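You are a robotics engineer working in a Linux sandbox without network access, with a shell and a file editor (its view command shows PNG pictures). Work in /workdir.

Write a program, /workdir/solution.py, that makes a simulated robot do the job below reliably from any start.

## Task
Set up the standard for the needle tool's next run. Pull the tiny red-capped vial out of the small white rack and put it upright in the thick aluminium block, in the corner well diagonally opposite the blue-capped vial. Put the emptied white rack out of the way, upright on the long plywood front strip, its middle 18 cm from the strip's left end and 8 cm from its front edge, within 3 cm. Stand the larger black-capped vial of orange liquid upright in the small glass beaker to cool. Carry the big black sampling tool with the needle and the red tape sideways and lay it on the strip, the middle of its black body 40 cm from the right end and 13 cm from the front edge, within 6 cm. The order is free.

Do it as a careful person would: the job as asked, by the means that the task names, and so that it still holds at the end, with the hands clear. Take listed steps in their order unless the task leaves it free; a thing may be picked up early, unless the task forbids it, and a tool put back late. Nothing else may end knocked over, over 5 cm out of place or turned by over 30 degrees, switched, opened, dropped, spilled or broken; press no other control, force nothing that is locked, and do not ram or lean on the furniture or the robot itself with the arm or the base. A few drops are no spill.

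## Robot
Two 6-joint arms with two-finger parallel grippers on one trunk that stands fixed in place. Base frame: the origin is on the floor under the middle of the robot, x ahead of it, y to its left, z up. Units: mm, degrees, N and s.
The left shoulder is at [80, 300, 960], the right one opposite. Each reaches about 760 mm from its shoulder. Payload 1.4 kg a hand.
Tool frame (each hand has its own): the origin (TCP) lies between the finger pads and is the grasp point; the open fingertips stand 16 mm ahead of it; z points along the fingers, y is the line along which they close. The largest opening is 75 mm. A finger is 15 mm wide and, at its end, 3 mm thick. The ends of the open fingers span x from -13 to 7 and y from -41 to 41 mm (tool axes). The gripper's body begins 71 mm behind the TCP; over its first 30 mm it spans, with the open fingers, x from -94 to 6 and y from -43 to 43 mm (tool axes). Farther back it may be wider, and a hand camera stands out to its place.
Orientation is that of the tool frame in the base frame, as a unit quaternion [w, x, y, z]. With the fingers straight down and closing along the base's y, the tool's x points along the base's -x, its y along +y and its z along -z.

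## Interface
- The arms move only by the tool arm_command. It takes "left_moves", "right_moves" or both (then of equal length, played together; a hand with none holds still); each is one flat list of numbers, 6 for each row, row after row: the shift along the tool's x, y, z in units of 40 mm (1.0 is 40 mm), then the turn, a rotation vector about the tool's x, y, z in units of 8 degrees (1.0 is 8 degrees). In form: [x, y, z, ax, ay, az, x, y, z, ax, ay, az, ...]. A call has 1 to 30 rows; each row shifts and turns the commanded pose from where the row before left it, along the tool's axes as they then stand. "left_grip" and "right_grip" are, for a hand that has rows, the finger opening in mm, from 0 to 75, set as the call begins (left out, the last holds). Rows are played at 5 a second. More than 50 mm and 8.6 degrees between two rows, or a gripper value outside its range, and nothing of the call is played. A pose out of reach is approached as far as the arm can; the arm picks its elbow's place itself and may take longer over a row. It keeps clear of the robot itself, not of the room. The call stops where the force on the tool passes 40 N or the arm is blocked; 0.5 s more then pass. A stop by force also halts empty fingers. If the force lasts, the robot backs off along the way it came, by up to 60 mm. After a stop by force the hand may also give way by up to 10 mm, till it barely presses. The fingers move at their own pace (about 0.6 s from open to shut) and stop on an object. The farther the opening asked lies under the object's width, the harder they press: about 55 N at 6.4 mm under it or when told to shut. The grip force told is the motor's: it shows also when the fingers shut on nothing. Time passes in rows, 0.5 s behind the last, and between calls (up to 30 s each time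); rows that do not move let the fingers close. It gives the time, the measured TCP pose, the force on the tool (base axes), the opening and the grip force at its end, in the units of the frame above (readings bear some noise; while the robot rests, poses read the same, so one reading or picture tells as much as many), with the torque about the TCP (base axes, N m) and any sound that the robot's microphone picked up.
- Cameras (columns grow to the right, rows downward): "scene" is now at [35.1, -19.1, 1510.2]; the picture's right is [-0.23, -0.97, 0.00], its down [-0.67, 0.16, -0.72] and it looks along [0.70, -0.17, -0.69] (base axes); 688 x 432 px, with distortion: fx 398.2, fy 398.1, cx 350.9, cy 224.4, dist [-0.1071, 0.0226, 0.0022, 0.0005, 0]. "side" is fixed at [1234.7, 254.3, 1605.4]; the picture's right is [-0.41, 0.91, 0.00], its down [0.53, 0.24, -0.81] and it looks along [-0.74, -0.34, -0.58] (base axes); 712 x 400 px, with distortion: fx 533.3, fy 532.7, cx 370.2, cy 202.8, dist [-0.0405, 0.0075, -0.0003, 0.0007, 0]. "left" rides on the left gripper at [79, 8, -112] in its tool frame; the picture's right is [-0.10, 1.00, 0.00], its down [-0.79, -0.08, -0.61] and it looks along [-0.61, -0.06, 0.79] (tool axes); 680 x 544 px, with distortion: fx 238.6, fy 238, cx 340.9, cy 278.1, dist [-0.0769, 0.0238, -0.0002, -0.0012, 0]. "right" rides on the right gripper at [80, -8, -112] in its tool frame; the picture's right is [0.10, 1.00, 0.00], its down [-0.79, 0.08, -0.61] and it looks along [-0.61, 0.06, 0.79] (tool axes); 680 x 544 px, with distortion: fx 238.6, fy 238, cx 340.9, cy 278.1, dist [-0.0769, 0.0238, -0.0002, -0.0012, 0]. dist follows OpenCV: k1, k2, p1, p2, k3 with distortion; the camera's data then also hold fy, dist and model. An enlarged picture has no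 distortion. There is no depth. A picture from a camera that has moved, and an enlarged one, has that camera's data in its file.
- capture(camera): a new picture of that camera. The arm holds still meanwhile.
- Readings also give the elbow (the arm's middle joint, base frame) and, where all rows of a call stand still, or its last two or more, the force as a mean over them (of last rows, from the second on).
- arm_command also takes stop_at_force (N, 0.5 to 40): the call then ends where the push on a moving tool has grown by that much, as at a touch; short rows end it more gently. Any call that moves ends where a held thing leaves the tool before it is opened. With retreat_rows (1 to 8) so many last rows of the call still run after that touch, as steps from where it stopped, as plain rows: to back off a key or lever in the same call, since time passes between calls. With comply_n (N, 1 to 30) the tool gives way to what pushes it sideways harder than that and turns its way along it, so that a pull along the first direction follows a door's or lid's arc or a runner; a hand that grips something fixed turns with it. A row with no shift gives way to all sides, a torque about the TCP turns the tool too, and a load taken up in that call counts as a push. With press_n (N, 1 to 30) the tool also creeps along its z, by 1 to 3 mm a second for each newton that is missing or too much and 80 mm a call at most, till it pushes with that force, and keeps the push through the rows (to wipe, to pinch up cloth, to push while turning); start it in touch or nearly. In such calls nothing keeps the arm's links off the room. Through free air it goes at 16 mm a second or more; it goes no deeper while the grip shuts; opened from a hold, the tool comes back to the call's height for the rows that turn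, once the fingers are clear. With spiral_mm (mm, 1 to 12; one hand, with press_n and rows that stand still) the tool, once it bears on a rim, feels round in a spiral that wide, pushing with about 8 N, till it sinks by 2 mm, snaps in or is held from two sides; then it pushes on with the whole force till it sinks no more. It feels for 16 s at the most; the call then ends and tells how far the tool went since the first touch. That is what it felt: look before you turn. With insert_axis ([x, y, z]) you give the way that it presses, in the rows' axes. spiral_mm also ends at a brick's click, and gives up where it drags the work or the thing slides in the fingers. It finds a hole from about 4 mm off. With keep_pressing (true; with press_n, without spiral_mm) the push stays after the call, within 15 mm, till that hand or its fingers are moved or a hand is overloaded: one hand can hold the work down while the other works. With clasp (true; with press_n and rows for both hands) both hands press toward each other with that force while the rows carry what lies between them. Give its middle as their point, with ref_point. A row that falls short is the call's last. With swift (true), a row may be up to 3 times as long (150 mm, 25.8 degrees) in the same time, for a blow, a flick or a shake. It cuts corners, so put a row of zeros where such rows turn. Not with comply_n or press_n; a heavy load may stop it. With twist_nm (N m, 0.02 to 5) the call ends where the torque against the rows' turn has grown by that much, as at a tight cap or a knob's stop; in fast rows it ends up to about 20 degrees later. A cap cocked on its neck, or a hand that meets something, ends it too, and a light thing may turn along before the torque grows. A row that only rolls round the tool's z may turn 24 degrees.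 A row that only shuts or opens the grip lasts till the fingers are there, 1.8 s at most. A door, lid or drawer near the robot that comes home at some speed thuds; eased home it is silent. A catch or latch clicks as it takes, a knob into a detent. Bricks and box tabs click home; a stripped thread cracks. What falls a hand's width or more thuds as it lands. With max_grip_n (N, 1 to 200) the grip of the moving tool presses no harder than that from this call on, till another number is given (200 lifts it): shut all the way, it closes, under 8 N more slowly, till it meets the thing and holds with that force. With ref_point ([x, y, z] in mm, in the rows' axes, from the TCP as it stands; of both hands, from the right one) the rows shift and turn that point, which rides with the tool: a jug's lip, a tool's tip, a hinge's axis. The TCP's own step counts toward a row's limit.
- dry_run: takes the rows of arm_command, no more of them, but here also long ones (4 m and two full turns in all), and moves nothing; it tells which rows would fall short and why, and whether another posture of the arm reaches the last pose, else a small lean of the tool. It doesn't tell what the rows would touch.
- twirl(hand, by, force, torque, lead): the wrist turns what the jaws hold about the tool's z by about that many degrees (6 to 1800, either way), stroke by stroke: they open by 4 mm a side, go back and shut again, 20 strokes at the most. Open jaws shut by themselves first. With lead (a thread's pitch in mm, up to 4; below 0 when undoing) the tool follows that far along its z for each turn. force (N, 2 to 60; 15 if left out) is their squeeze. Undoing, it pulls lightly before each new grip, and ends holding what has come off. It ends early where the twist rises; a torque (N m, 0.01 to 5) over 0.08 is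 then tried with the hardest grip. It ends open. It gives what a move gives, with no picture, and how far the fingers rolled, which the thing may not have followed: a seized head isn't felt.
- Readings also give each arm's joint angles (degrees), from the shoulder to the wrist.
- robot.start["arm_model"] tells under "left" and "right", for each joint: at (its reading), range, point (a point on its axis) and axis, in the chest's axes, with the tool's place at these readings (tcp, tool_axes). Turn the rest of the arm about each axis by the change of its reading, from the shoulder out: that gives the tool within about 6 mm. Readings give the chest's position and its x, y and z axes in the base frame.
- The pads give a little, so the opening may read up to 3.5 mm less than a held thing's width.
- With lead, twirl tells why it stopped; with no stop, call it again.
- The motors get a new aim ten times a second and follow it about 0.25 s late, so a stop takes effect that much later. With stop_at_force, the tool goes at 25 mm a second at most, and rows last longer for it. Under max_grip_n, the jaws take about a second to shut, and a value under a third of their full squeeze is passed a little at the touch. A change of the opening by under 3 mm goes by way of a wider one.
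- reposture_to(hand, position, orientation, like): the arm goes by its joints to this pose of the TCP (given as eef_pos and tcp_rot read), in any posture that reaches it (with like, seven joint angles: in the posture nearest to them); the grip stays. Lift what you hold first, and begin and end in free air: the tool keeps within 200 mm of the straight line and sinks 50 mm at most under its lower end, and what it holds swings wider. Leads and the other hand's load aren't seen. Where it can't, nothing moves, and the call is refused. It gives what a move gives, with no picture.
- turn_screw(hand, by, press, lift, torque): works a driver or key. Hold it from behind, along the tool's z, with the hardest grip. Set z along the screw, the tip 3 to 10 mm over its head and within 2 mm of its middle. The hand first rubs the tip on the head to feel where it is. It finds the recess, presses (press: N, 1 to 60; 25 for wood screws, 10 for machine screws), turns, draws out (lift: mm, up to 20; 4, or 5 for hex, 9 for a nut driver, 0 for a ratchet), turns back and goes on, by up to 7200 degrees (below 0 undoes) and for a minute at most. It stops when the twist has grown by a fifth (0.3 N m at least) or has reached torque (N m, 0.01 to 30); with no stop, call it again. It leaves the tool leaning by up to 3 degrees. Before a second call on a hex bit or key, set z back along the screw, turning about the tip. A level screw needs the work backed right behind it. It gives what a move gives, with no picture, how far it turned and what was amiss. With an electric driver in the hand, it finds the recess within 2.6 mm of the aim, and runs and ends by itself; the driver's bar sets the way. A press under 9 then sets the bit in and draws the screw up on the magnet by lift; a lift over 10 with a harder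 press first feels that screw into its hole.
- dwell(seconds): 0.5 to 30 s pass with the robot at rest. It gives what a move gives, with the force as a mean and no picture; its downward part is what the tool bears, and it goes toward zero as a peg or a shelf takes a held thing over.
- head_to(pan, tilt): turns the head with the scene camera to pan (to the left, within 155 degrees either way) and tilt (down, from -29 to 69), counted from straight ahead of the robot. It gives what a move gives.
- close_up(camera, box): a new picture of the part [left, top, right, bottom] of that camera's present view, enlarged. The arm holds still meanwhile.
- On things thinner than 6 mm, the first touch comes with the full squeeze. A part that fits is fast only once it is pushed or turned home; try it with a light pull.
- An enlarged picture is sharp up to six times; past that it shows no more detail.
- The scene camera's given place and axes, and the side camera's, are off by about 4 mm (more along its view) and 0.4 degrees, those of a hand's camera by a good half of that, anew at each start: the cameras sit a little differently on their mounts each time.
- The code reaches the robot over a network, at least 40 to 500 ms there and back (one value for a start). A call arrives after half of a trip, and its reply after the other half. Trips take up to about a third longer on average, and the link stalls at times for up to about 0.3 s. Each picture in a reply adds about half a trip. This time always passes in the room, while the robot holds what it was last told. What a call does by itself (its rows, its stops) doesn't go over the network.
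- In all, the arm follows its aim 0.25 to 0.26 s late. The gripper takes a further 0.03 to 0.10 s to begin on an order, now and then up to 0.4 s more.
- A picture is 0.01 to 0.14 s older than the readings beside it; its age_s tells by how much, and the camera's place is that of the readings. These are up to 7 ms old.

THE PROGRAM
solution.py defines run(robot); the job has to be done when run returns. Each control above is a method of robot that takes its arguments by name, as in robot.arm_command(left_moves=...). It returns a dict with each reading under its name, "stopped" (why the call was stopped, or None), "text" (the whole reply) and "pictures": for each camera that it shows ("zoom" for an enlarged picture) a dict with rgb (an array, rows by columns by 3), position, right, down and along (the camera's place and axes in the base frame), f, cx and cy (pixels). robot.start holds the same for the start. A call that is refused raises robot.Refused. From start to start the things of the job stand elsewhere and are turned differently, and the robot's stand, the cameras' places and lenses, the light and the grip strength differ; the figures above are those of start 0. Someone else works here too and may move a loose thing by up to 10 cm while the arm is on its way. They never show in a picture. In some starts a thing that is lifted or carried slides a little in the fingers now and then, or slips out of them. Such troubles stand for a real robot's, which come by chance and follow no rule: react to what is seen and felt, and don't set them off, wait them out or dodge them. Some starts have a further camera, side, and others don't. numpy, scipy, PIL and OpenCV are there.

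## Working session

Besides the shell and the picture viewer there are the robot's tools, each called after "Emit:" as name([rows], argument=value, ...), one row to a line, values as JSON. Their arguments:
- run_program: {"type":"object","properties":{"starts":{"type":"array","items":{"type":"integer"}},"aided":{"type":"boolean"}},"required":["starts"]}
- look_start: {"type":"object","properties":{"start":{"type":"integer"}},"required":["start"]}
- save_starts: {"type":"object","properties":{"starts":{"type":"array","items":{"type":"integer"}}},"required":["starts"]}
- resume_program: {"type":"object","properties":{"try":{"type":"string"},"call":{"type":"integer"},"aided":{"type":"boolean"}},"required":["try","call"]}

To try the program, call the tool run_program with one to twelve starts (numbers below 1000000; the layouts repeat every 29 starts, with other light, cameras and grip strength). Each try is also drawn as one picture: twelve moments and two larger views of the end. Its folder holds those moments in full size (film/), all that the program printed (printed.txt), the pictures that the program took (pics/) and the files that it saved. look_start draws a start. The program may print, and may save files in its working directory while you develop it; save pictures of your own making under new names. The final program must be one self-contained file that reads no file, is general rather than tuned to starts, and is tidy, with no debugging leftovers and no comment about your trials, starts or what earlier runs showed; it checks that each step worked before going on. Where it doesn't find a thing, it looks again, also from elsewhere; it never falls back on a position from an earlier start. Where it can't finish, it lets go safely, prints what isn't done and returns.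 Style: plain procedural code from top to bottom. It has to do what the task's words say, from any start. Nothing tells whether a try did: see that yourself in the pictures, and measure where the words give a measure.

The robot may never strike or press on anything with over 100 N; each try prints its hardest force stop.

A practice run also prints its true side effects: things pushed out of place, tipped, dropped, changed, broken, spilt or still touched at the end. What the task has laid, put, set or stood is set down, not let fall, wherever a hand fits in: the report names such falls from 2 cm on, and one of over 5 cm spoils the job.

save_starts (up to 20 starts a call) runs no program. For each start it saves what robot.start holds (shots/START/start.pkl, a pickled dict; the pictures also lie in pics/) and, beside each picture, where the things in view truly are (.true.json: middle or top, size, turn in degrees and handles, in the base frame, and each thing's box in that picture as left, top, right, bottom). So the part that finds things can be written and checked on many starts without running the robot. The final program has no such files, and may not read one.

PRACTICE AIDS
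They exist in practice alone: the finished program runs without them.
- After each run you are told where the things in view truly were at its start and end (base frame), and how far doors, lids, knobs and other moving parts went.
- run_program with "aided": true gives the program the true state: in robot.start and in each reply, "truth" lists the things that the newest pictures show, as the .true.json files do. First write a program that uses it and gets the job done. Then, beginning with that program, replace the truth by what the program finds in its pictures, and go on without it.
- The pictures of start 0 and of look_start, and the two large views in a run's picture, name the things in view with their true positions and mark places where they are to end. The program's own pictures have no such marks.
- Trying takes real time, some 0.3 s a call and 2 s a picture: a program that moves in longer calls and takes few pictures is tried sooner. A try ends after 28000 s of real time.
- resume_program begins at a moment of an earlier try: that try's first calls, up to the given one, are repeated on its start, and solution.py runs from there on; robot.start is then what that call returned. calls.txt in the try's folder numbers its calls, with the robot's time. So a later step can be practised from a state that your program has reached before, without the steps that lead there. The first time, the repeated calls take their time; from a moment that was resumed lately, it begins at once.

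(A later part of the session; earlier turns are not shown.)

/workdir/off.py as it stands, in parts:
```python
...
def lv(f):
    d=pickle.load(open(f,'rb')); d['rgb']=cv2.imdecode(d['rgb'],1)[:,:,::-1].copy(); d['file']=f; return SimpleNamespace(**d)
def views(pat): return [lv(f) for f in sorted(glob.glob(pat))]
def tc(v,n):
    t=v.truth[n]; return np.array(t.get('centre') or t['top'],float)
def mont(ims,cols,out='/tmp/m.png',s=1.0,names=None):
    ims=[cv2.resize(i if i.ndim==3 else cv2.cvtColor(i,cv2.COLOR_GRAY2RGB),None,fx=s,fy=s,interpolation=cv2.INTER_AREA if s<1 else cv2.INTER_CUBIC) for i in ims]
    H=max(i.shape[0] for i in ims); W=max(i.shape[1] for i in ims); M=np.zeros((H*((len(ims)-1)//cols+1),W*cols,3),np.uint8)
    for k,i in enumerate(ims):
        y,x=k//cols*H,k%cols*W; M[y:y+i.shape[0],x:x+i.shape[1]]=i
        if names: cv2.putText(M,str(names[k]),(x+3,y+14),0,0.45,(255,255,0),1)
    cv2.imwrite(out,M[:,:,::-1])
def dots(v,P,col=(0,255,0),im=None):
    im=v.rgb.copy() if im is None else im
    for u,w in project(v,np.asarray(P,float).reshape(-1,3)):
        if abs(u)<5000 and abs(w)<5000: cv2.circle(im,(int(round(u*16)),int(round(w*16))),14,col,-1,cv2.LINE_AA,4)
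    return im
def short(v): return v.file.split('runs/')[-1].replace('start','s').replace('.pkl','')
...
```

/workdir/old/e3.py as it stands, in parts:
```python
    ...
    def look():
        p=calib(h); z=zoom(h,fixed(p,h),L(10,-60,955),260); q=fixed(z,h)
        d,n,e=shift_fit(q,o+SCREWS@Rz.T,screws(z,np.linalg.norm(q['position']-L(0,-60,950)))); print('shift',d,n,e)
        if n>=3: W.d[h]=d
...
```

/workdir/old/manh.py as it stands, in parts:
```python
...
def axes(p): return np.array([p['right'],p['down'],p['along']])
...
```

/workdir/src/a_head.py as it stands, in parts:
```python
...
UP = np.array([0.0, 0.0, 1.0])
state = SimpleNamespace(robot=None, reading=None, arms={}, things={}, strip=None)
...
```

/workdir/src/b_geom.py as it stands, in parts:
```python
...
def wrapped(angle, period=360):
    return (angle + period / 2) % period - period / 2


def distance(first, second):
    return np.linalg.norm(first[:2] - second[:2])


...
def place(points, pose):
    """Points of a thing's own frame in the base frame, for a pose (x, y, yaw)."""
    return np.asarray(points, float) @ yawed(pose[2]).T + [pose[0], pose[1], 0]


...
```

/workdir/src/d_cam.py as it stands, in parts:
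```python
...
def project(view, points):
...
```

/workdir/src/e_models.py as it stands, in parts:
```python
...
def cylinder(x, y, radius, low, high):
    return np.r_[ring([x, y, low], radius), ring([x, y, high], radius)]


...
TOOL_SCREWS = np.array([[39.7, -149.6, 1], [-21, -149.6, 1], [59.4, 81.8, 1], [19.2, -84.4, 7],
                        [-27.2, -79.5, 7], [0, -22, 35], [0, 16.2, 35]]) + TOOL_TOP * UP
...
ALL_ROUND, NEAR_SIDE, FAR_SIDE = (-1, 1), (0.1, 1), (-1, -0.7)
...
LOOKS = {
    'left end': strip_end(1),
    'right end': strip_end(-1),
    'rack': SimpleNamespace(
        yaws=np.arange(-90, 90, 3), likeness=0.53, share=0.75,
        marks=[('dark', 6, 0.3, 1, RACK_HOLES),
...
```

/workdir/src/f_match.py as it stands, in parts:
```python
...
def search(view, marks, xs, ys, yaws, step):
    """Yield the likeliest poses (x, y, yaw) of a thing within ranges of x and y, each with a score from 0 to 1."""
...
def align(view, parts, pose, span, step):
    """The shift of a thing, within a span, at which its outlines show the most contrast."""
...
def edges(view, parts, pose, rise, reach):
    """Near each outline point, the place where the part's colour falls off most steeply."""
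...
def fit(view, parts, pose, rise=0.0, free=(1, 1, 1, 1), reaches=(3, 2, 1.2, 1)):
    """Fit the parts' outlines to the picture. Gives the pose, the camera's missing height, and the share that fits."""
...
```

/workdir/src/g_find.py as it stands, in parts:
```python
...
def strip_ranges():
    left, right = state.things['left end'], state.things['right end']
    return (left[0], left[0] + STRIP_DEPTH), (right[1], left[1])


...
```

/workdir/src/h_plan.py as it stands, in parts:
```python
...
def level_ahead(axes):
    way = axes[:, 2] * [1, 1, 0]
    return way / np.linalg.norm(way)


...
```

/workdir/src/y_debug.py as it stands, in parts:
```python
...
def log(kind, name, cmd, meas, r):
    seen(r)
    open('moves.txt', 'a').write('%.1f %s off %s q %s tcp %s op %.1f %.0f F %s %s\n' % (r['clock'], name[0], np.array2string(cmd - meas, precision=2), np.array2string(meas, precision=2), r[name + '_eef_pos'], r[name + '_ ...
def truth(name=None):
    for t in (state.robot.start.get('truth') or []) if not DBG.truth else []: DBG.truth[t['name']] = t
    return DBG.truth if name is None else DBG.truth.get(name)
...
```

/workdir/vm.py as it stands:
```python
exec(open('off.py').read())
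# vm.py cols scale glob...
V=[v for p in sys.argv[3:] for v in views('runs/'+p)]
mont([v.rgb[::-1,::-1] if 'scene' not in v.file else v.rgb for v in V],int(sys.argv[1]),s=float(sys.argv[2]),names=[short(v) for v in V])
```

```bash
cd /workdir; cat > lg.sh <<'E'
#!/bin/bash
# lg.sh run from to
awk -v a=$2 -v b=$3 '$1>=a && $1<=b' runs/$1/log.txt | grep -v -E " view | look | travel ${4:+|$4}" | sed "s/'//g; s/\.0,/,/g; s/\.0\]/]/g" | cut -c1-${W:-150}
E
chmod +x lg.sh; for k in 10 11 12 13 15 16 17 18 19 20 21 22; do echo "== $k" $(grep -E "TROUBLE|STOP|enter" runs/027_start$k/log.txt | cut -c1-130 | tr '\n' ';'); done; grep -h -E "thud|click|crack" runs/027*/moves.txt | cut -c1-220 | head; ./lg.sh 027_start20 240 280 "TRUTH|settle"; tail -3 runs/027_start20/moves.txt; tail -4 runs/027_start20/calls.txt | cut -c1-300
```

```text
== 10 214 enter -1.50 0 [ 2.7 -1. 20.9];242 enter -3.70 0 [ 1.9 -0.4 13. ];
== 11 203 enter -1.50 0 [ 0.6 -0.1 9.5];316 STOP right stopped in row 8 (right hand): the held thing left the tool; the commanded pose is now the measured one;316 TROUBLE the right arm was stopped;
== 12 225 enter -1.50 0 [ 3.6 -1.3 20.2];241 enter -3.70 0 [ 4.8 -1.9 20.5];252 enter 0.70 0 [ 4.3 -1.6 20.5];263 enter -1.50 1.60 [ 5.3 -2.1 20.7];280 enter -1.50 -1.60 [ 0.6 -0.4 4.5];
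== 13 195 enter -1.50 0 [ 2.6 -0.6 20.4];223 enter -3.70 0 [ 2.8 0.9 16.8];
== 15 215 enter -1.50 0 [ 1.3 -0.6 10.1];
== 16 175 enter -1.50 0 [0.3 0.2 6.6];
== 17 204 enter -1.50 0 [-1.3 -1.4 4.2];244 TROUBLE the rack is not where it was;
== 18 194 enter -1.50 0 [1.2 0.9 7.3];
== 19 188 enter -1.50 0 [ 4.5 -0.4 20.6];214 enter -3.70 0 [ 4.8 -0.5 20. ];227 enter 0.70 0 [ 5.6 -0.4 20. ];253 enter -1.50 1.60 [ 4.7 -0.9 20.5];279 enter -1.50 -1.60 [-0.1 -0.5 4.8];
== 20 214 enter -1.50 0 [-0.1 -1.3 7.6];275 STOP left stopped in row 17 (left hand): the held thing left the tool; the commanded pose is now the measured one;275 TROUBLE the left arm was stopped;
== 21 179 enter -1.50 0 [-0.2 0.5 8.4];218 TROUBLE the rack is not where it was;
== 22 209 enter -1.50 0 [ 1. 0.3 14.6];300 TROUBLE the tool is not where it was;365 TROUBLE the tool is not where it was;
249 sight rack [ 2.3 -5.1  0.5] yaw 0.1 1.00 shift [ 3.9 -6.7  6. ]
260 sight rack [ 1.7 -0.8 -0.6] yaw 0.1 0.83 shift [ 5.6 -7.4  5.3]
269 grasp 61.40 27.30
271 MOVED white vial rack [641, 352, 915] -> [640, 352, 927] -89.00 1
275 MOVED white vial rack [640, 352, 927] -> [575, 337, 915] -89.00 0
275 STOP left stopped in row 17 (left hand): the held thing left the tool; the commanded pose is now the measured one
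275 TROUBLE the left arm was stopped
269.0 l off [ 0.19 -0.04 -0.42  0.41 -0.07 -0.19] q [ 7.14 33.28 81.   19.   -6.21  5.46] tcp [614.9, 355.6, 938.4] op 61.4 27 F [2.2, -0.3, -0.5] 
271.2 l off [ 0.16 -1.15 -0.79  0.43 -0.19 -0.05] q [ 7.17 32.96 78.   23.05 -6.23  5.4 ] tcp [613.4, 355.6, 951.8] op 61.4 28 F [7.5, 0.7, -2.4] 
275.3 l off [-0.79 -5.98  6.4  -1.21  0.55 -0.85] q [  5.41  11.89 107.55  14.49  -5.35   4.5 ] tcp [518.8, 331.3, 952.2] op 27.8 0 F [-5.5, -1.0, -1.6] stopped in row 17 (left hand): the held thing left the tool;
144 269.3 s capture
145 271.2 s arm_command
146 275.3 s arm_command
147 275.6 s capture
```

```bash
cd /workdir; for k in 17 21 22 11; do t=$(grep TROUBLE runs/027_start$k/log.txt | head -1 | cut -d' ' -f1); echo "== $k"; ./lg.sh 027_start$k $((t-16)) $((t+0)) "TRUTH|settle|find|inspect"; done;  t=$(grep TROUBLE runs/027_start22/log.txt | tail -1 | cut -d' ' -f1); ./lg.sh 027_start22 $((t-30)) $((t+0)) "TRUTH|settle|find|inspect"; grep -B3 -A3 stopped runs/027_start11/moves.txt | cut -c1-170
```

```text
== 17
240 sight rack [6.3 1.1 1.7] yaw -0.1 1.00 shift [  3.9 -11.1   6.1]
244 MOVED white vial rack [702, 317, 915] -> [671, 398, 915] -93.00 0
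244 sight rack [ 2.4 -0.6 -6.7] yaw 2.4 0.17 shift [  6.2 -11.7  -0.6]
244 TROUBLE the rack is not where it was
== 21
213 sight rack [2.8 0.5 6.2] yaw 0.5 1.00 shift [-22.2  -2.4 -12.5]
218 MOVED white vial rack [511, 324, 915] -> [513, 244, 915] -85.00 0
218 sight rack [-5.7 -1.4  9.4] yaw -1.0 0.05 shift [-27.9  -3.8  -3.1]
218 TROUBLE the rack is not where it was
== 22
300 sight tool [-25.7   4.2 -14.8] yaw 0.2 0.23 shift [-25.7   4.2 -14.8]
300 TROUBLE the tool is not where it was
== 11
300 sight tool [ 2.4 -0.1 -0.7] yaw -0.2 0.51 shift [ 0.6 -3.8  1.7]
308 tab 60 [ 0.  -0.1 -0.8]
310 grasp 25.90 53.50
316 STOP right stopped in row 8 (right hand): the held thing left the tool; the commanded pose is now the measured one
316 TROUBLE the right arm was stopped
343 wall 55 [-0.  -0.4  0.1]
345 grasp 5.60 58.60
352 MOVED needle sampling tool [658, -157, 948] -> [617, -169, 948] 9.00 0
356 drawn [-49.  -16.4  -2.3] 5.60
365 sight tool [0.7 0.8 0.5] yaw -0.1 0.17 shift [-21.1   4.5 -14.1]
365 TROUBLE the tool is not where it was
304.9 r off [-0.1   0.79  0.25 -0.74 -0.11 -0.34] q [ 20.19  11.42 111.25   2.32 -31.55  19.71] tcp [527.0, -207.6, 975.0] op 44.7 0 F [0.4, -0.2, 1.7] 
307.9 r off [ 0.05 -0.13  0.14 -0.25 -0.09 -0.14] q [ 20.    11.69 110.9    2.19 -31.49  19.63] tcp [529.1, -208.4, 975.6] op 44.7 0 F [0.0, 0.0, -0.4] 
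309.9 r off [ 0.09 -0.11  0.18 -0.32 -0.03 -0.07] q [ 19.95  11.66 110.87   2.25 -31.55  19.56] tcp [529.1, -209.0, 975.9] op 25.9 54 F [-0.2, 0.0, -0.5] 
315.8 r off [-19.91  -4.21  22.14  -7.57  36.79 -20.93] q [ 19.97   5.95 101.75   0.14 -35.63  18.45] tcp [552.6, -212.1, 1099.0] op 0.2 41 F [0.8, 0.6, 2.1] stopped in r
317.0 r off [0. 0. 0. 0. 0. 0.] q [ 19.97   5.95 101.75   0.14 -35.63  18.45] tcp [552.6, -212.1, 1099.0] op 0.2 41 F [-0.7, -0.3, 0.9] 
318.7 r off [-0.01 -0.   -0.06  0.13  0.13  0.09] q [ 19.98   5.95 101.81   0.01 -35.75  18.36] tcp [552.6, -212.4, 1099.0] op 14.6 0 F [0.0, -0.3, 1.3] 
321.9 r off [ 0.08 -0.64 -1.39  1.49 -0.04  0.49] q [ 21.88   3.36  91.71  13.02 -37.57  19.03] tcp [535.1, -206.3, 1155.5] op 14.6 0 F [1.0, -1.5, -3.6] 
```

```bash
cd /workdir; cat > t25.py <<'E'
exec(open('off.py').read())
import re
for d in sorted(glob.glob('runs/02[67]_start*'))+sorted(glob.glob('runs/'+sys.argv[1]+'_start*') if len(sys.argv)>1 else []):
    fs=sorted(glob.glob(d+'/v*rover_leftZ.pkl'))
    L=open(d+'/log.txt').read(); ent=re.findall(r'enter (\S+) (\S+) \[(.*?)\]',L)
    for f,e in list(zip(fs,ent))[:1]:
        v=lv(f); a=v.arms['left']; tcp,ax=a['pose']; w=tc(v,'front right well of the vial block'); c=tc(v,'red-capped standard vial')
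        ah=level_ahead(ax); lat=ax[:,1]
        wb=place([-27,-45,0],v.things['block']); cap=tcp+ax@a['load'][0,:3]+13*UP
        bel=cap-wb; tru=c-w
        # cap seen in the picture
        parts=[('red',cylinder(0,0,6.0,-3,3),ALL_ROUND)]
        print(d[5:],'head %.0f'%np.degrees(np.arctan2(ah[1],ah[0])),'believed %.1f %.1f'%(bel@ah,bel@lat),'true %.1f %.1f'%(tru@ah,tru@lat),'err %.1f %.1f'%((tru-bel)@ah,(tru-bel)@lat),'tilt',v.truth['red-capped standard vial']['tilt'],'tries',len(ent),'roll %.1f'%np.degrees(np.arcsin(lat[2])),'mount',a['mount'],re.search(r'held_at (.*)',L)[1])
E
python t25.py;  python vm.py 4 0.5 '027_start12/v*rover*Z*' '027_start19/v*rover*Z*' '027_start22/v*carr*rightZ*'
```

```text
026_start1 head 2 believed -0.1 0.0 true 1.0 -1.0 err 1.1 -1.0 tilt 2 tries 3 roll 0.0 mount [-0.1 -0.1 -0.8] [ 1.2 -0.1  9.1]
026_start2 head 8 believed -0.1 -6.3 true 1.0 -0.4 err 1.0 5.9 tilt 1 tries 1 roll -0.4 mount [-2.7  0.5  2. ] [ 4.1 -0.5 10.3]
026_start3 head -21 believed 0.3 -1.0 true 0.9 0.4 err 0.6 1.3 tilt 1 tries 1 roll 0.0 mount [-0.6 -0.8  0.2] [ 3.4 -1.4 10.1]
026_start4 head -32 believed -0.2 -0.7 true 1.7 1.0 err 1.9 1.7 tilt 1 tries 3 roll -0.1 mount [-2.9 -2.5  1. ] [1.3 0.6 8.9]
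026_start6 head -33 believed 0.0 3.3 true 1.4 -0.2 err 1.3 -3.4 tilt 0 tries 1 roll 0.2 mount [-1.1 -3.   4. ] [2.  0.6 7.4]
026_start8 head -15 believed -0.4 0.1 true 1.2 -0.7 err 1.7 -0.8 tilt 1 tries 1 roll 0.0 mount [-0.9  0.4  0.1] [2.5 0.1 9.3]
026_start9 head 25 believed -0.3 4.6 true 0.9 -0.2 err 1.2 -4.8 tilt 1 tries 1 roll 0.3 mount [ 1.7  0.1 -2.3] [2.5 0.3 9.6]
027_start10 head -58 believed -0.7 -5.1 true 1.2 -2.1 err 1.9 3.0 tilt 1 tries 2 roll -0.3 mount [ 1.8 -0.2 -4.9] [ 0.8 -0.3  7.7]
027_start11 head -70 believed -2.0 3.7 true -2.2 -0.1 err -0.2 -3.8 tilt 1 tries 1 roll 0.2 mount [ 3.1  3.  -2.8] [ 0.3 -0.5  9. ]
027_start12 head -25 believed -2.1 1.6 true -0.8 1.9 err 1.3 0.3 tilt 2 tries 5 roll 0.1 mount [-0.9 -1.3  0.9] [1.  0.7 8.8]
027_start13 head -43 believed -1.3 4.1 true 1.3 -2.6 err 2.6 -6.7 tilt 0 tries 2 roll 0.3 mount [-1.6 -4.2  1.6] [ 2.4 -0.9  9.2]
027_start15 head -30 believed -2.7 5.0 true -5.0 0.7 err -2.3 -4.3 tilt 3 tries 1 roll 0.3 mount [ 0.1 -2.6 -0.3] [2.5 1.8 8.8]
027_start16 head -22 believed -1.3 -1.8 true 0.4 -1.0 err 1.7 0.8 tilt 2 tries 1 roll -0.1 mount [-0.7  0.  -1.4] [ 1.5 -0.2  9.6]
027_start17 head -64 believed -1.5 0.9 true -0.9 0.5 err 0.6 -0.4 tilt 1 tries 1 roll 0.0 mount [-2.5 -3.5  0.6] [1.2 0.4 9.6]
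027_start18 head 13 believed -1.3 -2.1 true -1.4 -1.8 err -0.1 0.3 tilt 2 tries 1 roll -0.1 mount [ 0.5 -0.3 -1.5] [1.8 0.6 8.6]
027_start19 head -31 believed -2.5 -4.2 true -2.4 1.9 err 0.1 6.1 tilt 3 tries 5 roll -0.3 mount [-1.9 -0.4  0.8] [0.6 0.3 7.6]
027_start20 head -26 believed -1.2 6.2 true -0.9 -0.3 err 0.3 -6.5 tilt 1 tries 1 roll 0.3 mount [-0.7 -1.2  0.8] [ 3.4  1.4 10.7]
027_start21 head -26 believed -1.6 3.9 true 0.4 -0.7 err 2.0 -4.6 tilt 1 tries 1 roll 0.2 mount [-1.2  0.3  3.6] [2.5 0.1 8.6]
027_start22 head -27 believed -0.9 1.3 true 0.5 -0.8 err 1.3 -2.2 tilt 3 tries 1 roll 0.1 mount [ 0.4 -1.5 -0.9] [ 1.6 -1.  10.1]
```

View /tmp/m.png

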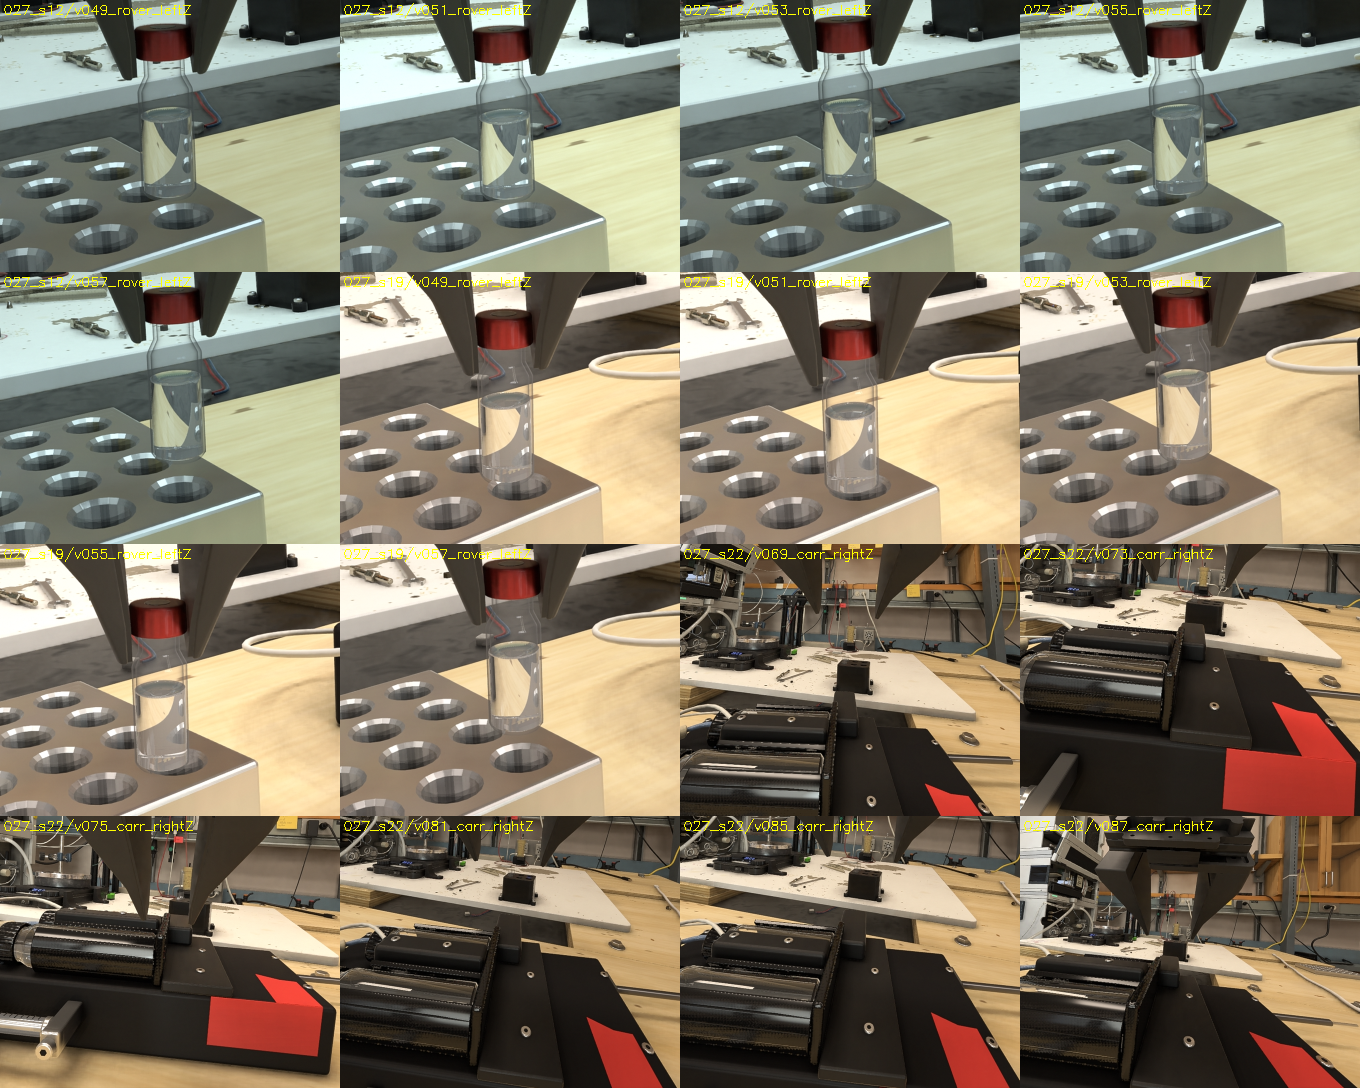

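```bash
cd /workdir; cat > t26.py <<'E'
exec(open('off.py').read())
ims=[]
for v in views('runs/027_start22/v06[89]*')+views('runs/027_start22/v08[0147]*')+views('runs/027_start11/v*tpre*')+views('runs/027_start2[01]/v*tpre*Z*'):
    im=dots(v,place(TOOL_SCREWS,v.things['tool'])); ims.append(im[::-1,::-1]); print(short(v),v.arms['right']['shift'],v.arms['right']['skew'],v.position,v.things['tool'])
mont(ims,3,s=0.65)
E
python t26.py; ./lg.sh 027_start22 280 450 "TRUTH|settle"; ./lg.sh 027_start11 290 392 "settle|find"
```

```text
027_s22/v068_carr_right [0. 0. 0.] [-0.2 -1.6 -1.6 -2.9 -0.4  2.4] [ 542.9 -182.6 1077.8] [656.3 -94.1   9.8]
027_s22/v069_carr_rightZ [0. 0. 0.] [-0.2 -1.6 -1.6 -2.9 -0.4  2.4] [ 542.9 -182.5 1077.6] [656.3 -94.1   9.8]
027_s22/v080_carr_right [-21.9   3.7 -14.6] [-0.2 -1.5 -1.5 -2.7 -0.2  2.3] [ 484.3 -200.3 1068.8] [ 607.3 -110.5    9.9]
027_s22/v081_carr_rightZ [-21.9   3.7 -14.6] [-0.2 -1.5 -1.5 -2.7 -0.2  2.3] [ 484.6 -200.3 1068.2] [ 607.3 -110.5    9.9]
027_s22/v084_carr_right [-21.9   3.7 -14.6] [-0.3 -1.4 -1.4 -2.5 -0.4  2.4] [ 483.8 -200.7 1063.3] [ 608.2 -108.9    9.1]
027_s22/v087_carr_rightZ [-21.7   4.  -15.6] [-0.2 -1.4 -1.4 -2.5 -0.4  2.3] [ 525.2 -192.8 1010.9] [ 608.2 -108.9    9.4]
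027_s11/v073_tpre_right [ 0.6 -3.8  1.7] [-0.5  0.5  0.5  0.9 -1.   2.1] [ 393.  -181.9  955.6] [ 567.6 -299.1  161.2]
027_s11/v074_tpre_rightZ [ 0.6 -3.8  1.7] [-0.5  0.5  0.5  0.9 -1.   2.1] [ 393.  -181.9  955.6] [ 567.6 -299.1  161.2]
027_s11/v081_tpre_right [ 0.2 -5.8  0.6] [-0.4  0.4  0.4  0.8 -0.7  1.9] [ 389.9 -181.9  954.6] [ 566.6 -297.2  162.1]
027_s11/v082_tpre_rightZ [ 0.2 -5.8  0.6] [-0.4  0.4  0.4  0.8 -0.7  1.9] [ 389.9 -181.9  954.6] [ 566.6 -297.2  162.1]
027_s21/v078_tpre_rightZ [-0.5 -5.6  0.1] [-0.2  0.2  0.2  0.3  1.7  2.9] [ 341.1 -177.5  954.9] [ 528.2 -265.6  169.1]
286 find rack [569.3 423.2   0.1] 0.99 1.00 [ 2.7 -3.2]
286 find tool body [658.9 -95.9  10.1] 0.76 0.54 [-0.7 -3.6]
286 find tool [656.3 -94.1   9.8] 1.00 0.94 [ 1.9 -5.4]
300 sight tool [-25.7   4.2 -14.8] yaw 0.2 0.23 shift [-25.7   4.2 -14.8]
300 TROUBLE the tool is not where it was
316 find tool body [658.7 -95.5  10.1] 0.76 0.54 [-0.4 -4. ]
316 find tool [656.3 -94.1   9.8] 1.00 0.94 [ 1.9 -5.4]
328 sight tool [-23.8   3.7 -16.5] yaw 0.0 0.73 shift [-23.8   3.7 -16.5]
332 sight tool [1.9 0.1 1.9] yaw 0.0 0.67 shift [-21.9   3.7 -14.6]
343 wall 55 [-0.  -0.4  0.1]
345 grasp 5.60 58.60
352 MOVED needle sampling tool [658, -157, 948] -> [617, -169, 948] 9.00 0
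356 drawn [-49.  -16.4  -2.3] 5.60
365 sight tool [0.7 0.8 0.5] yaw -0.1 0.17 shift [-21.1   4.5 -14.1]
365 TROUBLE the tool is not where it was
381 find tool body [ 586.4 -120.4   21. ] 0.80 0.35 [22.8  5.9]
381 find tool [ 608.2 -108.9    9.1] 1.00 0.94 [ 1.1 -5.6]
392 sight tool [ 0.2  0.2 -1. ] yaw 0.2 0.88 shift [-21.7   4.  -15.6]
396 sight tool [-3.1  0.8 -1.3] yaw -0.1 0.72 shift [-24.8   4.7 -17. ]
409 tab 56 [ 0.1 -0.3  0. ]
411 grasp 25.70 57.80
427 MOVED needle sampling tool [609, -172, 948] -> [593, -298, 952] 0.00 6
427 carried [-8.4  0.  10.8] 29mm 6.1deg 25.70
429 lowered 0 [-7.4 -0.2  8.2] 6mm 1.0deg 25.80
431 lowered -3 [-3.5  0.3 -0.7] 20mm 2.7deg 25.80
445 find tool body [ 581.5 -243.2   11.1] 0.79 0.35 [25.7  1.8]
445 find tool [ 604.7 -236.1   -0.4] 1.00 0.89 [ 2.5 -5.3]
293 sight tool [-1.8 -3.6  2.3] yaw 0.3 0.79 shift [-1.8 -3.6  2.3]
300 sight tool [ 2.4 -0.1 -0.7] yaw -0.2 0.51 shift [ 0.6 -3.8  1.7]
308 tab 60 [ 0.  -0.1 -0.8]
308 TRUTH tool {centre: [599, -238, 948], yaw: 162, tilt: 0}
310 grasp 25.90 53.50
316 STOP right stopped in row 8 (right hand): the held thing left the tool; the commanded pose is now the measured one
316 TROUBLE the right arm was stopped
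316 TRUTH red {centre: [573, 95, 942], yaw: -159, tilt: 0}
316 TRUTH orange vial {centre: [568, 26, 946], yaw: -107, tilt: 0}
316 TRUTH beaker {centre: [567, 29, 944], yaw: -86, tilt: 0}
316 TRUTH rack {centre: [524, 373, 915], yaw: -90, tilt: 0}
316 TRUTH block {top: [573, 95, 926], yaw: -90.0}
316 TRUTH tool {centre: [598, -236, 948], yaw: 162, tilt: 0}
337 sight tool [-1.6  1.9  1.6] yaw 0.2 0.80 shift [-1.  -1.8  3.3]
344 sight tool [ 1.2 -3.9 -2.6] yaw 0.3 0.56 shift [ 0.2 -5.8  0.6]
357 tab 60 [ 0.1  0.3 -1.3]
357 TRUTH tool {centre: [598, -236, 948], yaw: 162, tilt: 0}
360 grasp 25.80 52.80
375 MOVED needle sampling tool [598, -235, 948] -> [586, -299, 949] -180.00 1
375 carried [-1.3 -0.3  5.1] 44mm 8.2deg 25.80
375 TRUTH tool {centre: [586, -299, 949], yaw: -180, tilt: 1}
377 lowered 0 [-2.   0.4  3.2] 3mm 0.9deg 25.80
377 TRUTH tool {centre: [586, -299, 949], yaw: -180, tilt: 1}
```

View /tmp/m.png

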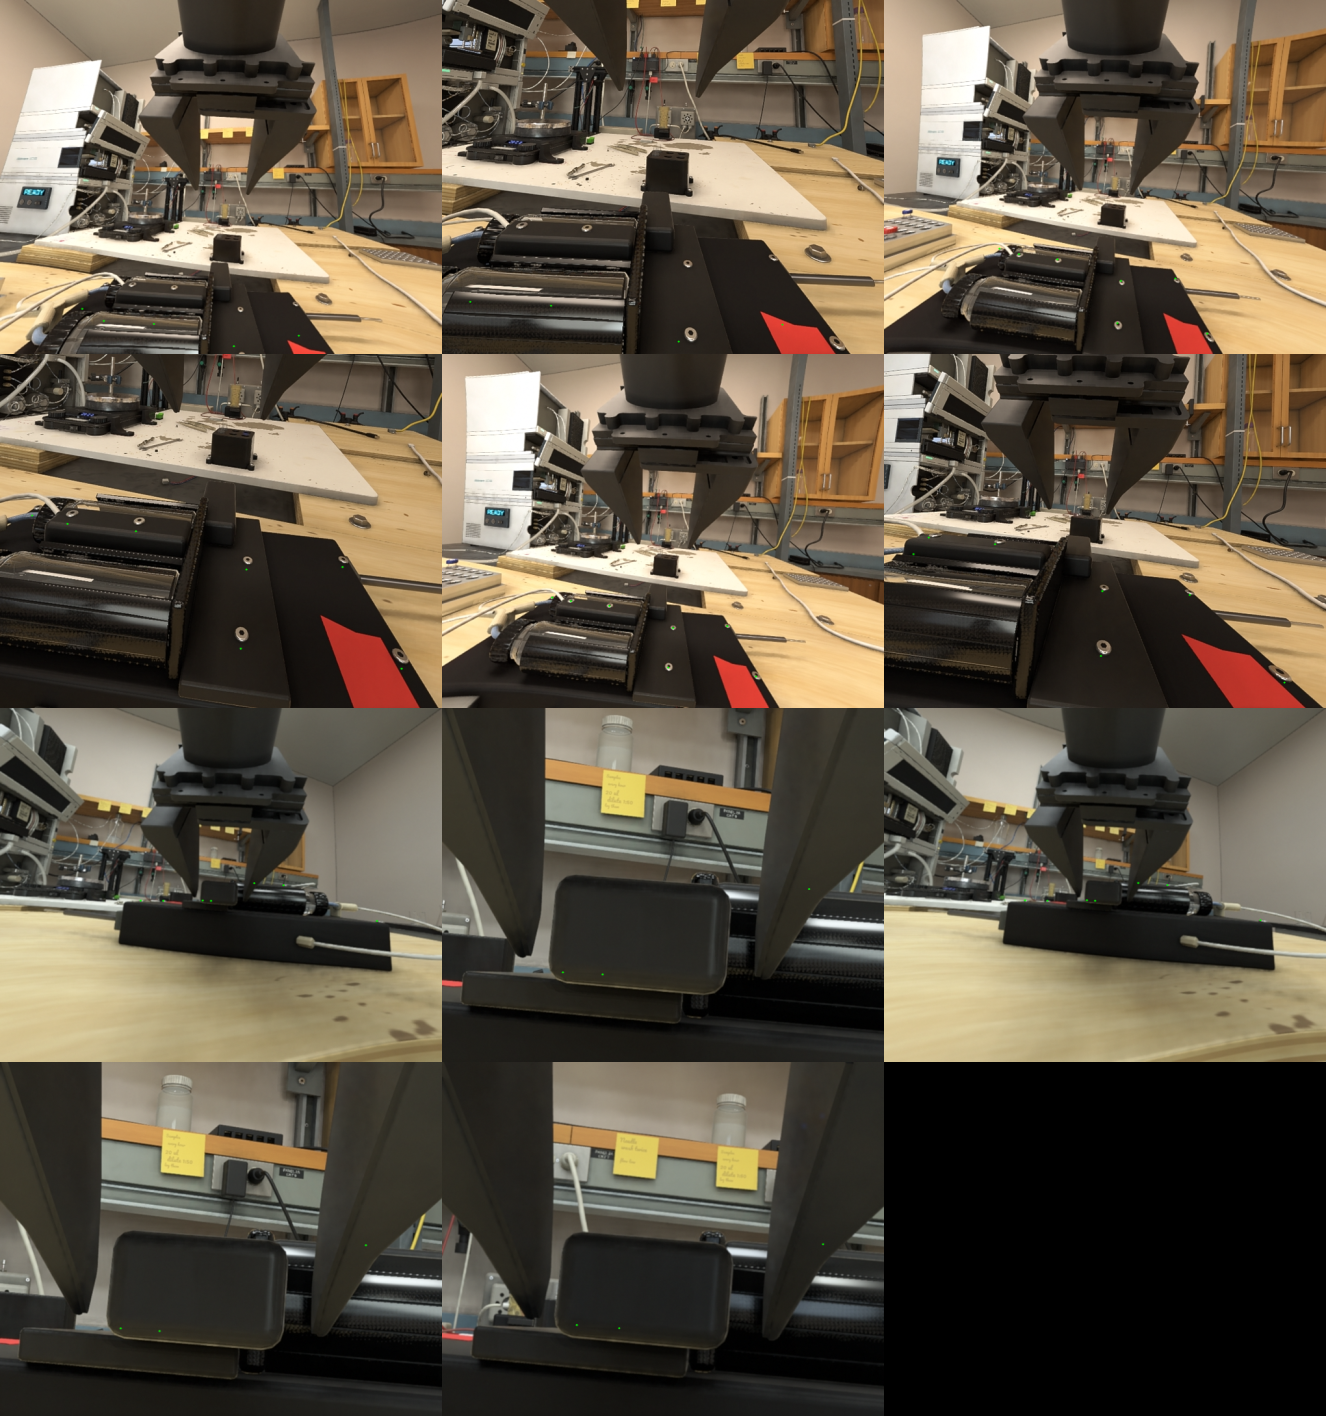

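```bash
cd /workdir; cat > t27.py <<'E'
exec(open('off.py').read())
# rough tool body: search only against search + fit
R=[]
for v in views('runs/02[67]*/v*_scene.pkl'):
    if 'left end' not in v.things or abs(v.axes[2][1])<0.01 or v.axes[2][1]>0: continue
    t=v.truth['needle sampling tool']; T=np.r_[place([10.2,56.6,0],[*t['centre'][:2],t['yaw']])[:2],t['yaw']]
    v.__dict__.pop('tints',None); state.things=v.things; look=LOOKS['tool body']
    p,s=next(search(v,look.marks,*strip_ranges(),look.yaws,3.0))
    q,_,sh=fit(v,look.parts,p,free=(1,1,1,0),reaches=(8,5,3))
    R.append([distance(p,T),abs(wrapped(p[2]-T[2])),distance(q,T),abs(wrapped(q[2]-T[2])),s,sh])
R=np.array(R); np.set_printoptions(precision=2); print(len(R)); print(np.percentile(R,[0,50,90,100],axis=0))
E
python t27.py; cat > t28.py <<'E'
exec(open('off.py').read())
import re
ims=[]
CAP=[('red',cylinder(0,0,6.1,-2.6,2.6),ALL_ROUND)]
for d in sorted(glob.glob('runs/02[67]_start*')):
    fs=sorted(glob.glob(d+'/v*rover_leftZ.pkl'))
    if not fs: continue
    v=lv(fs[0]); a=v.arms['left']; tcp,ax=a['pose']; w=tc(v,'front right well of the vial block'); c=tc(v,'red-capped standard vial')
    ah=level_ahead(ax); lat=np.cross(UP,ah)
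    h=np.array(re.findall(r'held_at \[(.*)\]',open(d+'/log.txt').read())[-1].split(),float)*[1,0,1]
    cap=tcp+ax@h; wb=place([-27,-45,0],v.things['block'])
    v.position=v.position-cap
    sh=align(v,CAP,np.zeros(3),6,0.6)
    p,r,s=fit(v,CAP,[sh[0],sh[1],0],-sh[2],(1,1,0,1),(1.5,1,0.7))
    off=np.r_[p[:2],-r]; ray=off-v.position; off2=off-ray*(off@ah)/(ray@ah)
    tru=c-w; bel=cap-wb
    print(d[5:],'cap off ahead %.1f'%(off@ah),'lat %.1f z %.1f'%(off2@lat,off2[2]),'share %.2f'%s,'| true-believed ahead %.1f lat %.1f z %.1f'%((tru-bel)@ah,(tru-bel)@lat,c[2]+16-cap[2]))
    e=edges(v,CAP,p,r,0.7); im=dots(v,place(e[:,:3],p)-r*UP); u=project(v,off).astype(int); ims.append(cv2.getRectSubPix(im,(220,170),(float(u[0]),float(u[1])))[::-1,::-1])
mont(ims,6)
E
python t28.py
```

```text
67
[[ 0.82  0.    0.81  0.01  0.74  0.31]
 [10.48  2.    8.12  0.48  0.79  0.54]
 [20.19  6.   17.83  4.14  0.81  0.65]
 [26.15  9.   27.71 12.42  0.82  0.79]]
026_start1 cap off ahead 10.6 lat 0.2 z 1.3 share 0.89 | true-believed ahead 1.0 lat -0.9 z 2.4
026_start2 cap off ahead 14.4 lat 0.1 z -1.0 share 0.61 | true-believed ahead 1.1 lat -0.4 z -0.4
026_start3 cap off ahead 16.2 lat 0.9 z 0.0 share 0.70 | true-believed ahead 0.6 lat -0.1 z 0.6
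026_start4 cap off ahead 28.4 lat 0.9 z -0.5 share 0.81 | true-believed ahead 1.8 lat 0.9 z -0.1
026_start6 cap off ahead 18.6 lat 0.4 z -0.2 share 0.79 | true-believed ahead 1.4 lat 0.2 z 0.4
026_start8 cap off ahead 21.7 lat 0.1 z 0.1 share 0.67 | true-believed ahead 1.6 lat -0.4 z 0.1
026_start9 cap off ahead 18.0 lat 0.8 z -0.8 share 0.63 | true-believed ahead 1.2 lat 0.1 z -1.5
027_start10 cap off ahead 8.9 lat -0.6 z -1.8 share 0.72 | true-believed ahead 1.8 lat -1.6 z -0.9
027_start11 cap off ahead 19.5 lat -1.8 z -1.3 share 0.57 | true-believed ahead -0.2 lat -0.6 z -0.5
027_start12 cap off ahead 16.1 lat 0.4 z -0.5 share 0.76 | true-believed ahead 1.3 lat 1.8 z 0.4
027_start13 cap off ahead 7.0 lat -0.7 z -0.8 share 0.83 | true-believed ahead 2.6 lat -2.2 z -0.6
027_start15 cap off ahead -2.9 lat 0.4 z 0.5 share 0.69 | true-believed ahead -2.6 lat 2.0 z 1.3
027_start16 cap off ahead 24.5 lat 0.9 z -1.0 share 0.77 | true-believed ahead 1.8 lat -1.0 z -0.1
027_start17 cap off ahead 3.6 lat 0.8 z 0.9 share 0.81 | true-believed ahead 0.7 lat 0.6 z 1.9
027_start18 cap off ahead 14.4 lat -0.4 z -1.0 share 0.70 | true-believed ahead -0.1 lat -1.2 z -0.9
027_start19 cap off ahead 24.5 lat 0.7 z -0.3 share 0.64 | true-believed ahead 0.1 lat 2.0 z -0.0
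027_start20 cap off ahead 16.9 lat 0.1 z -1.8 share 0.64 | true-believed ahead 0.3 lat -0.9 z -1.6
027_start21 cap off ahead 29.6 lat 0.4 z -0.6 share 0.64 | true-believed ahead 2.1 lat -0.9 z 1.1
027_start22 cap off ahead 24.4 lat -1.8 z 0.5 share 0.67 | true-believed ahead 1.4 lat -2.3 z 1.9
```

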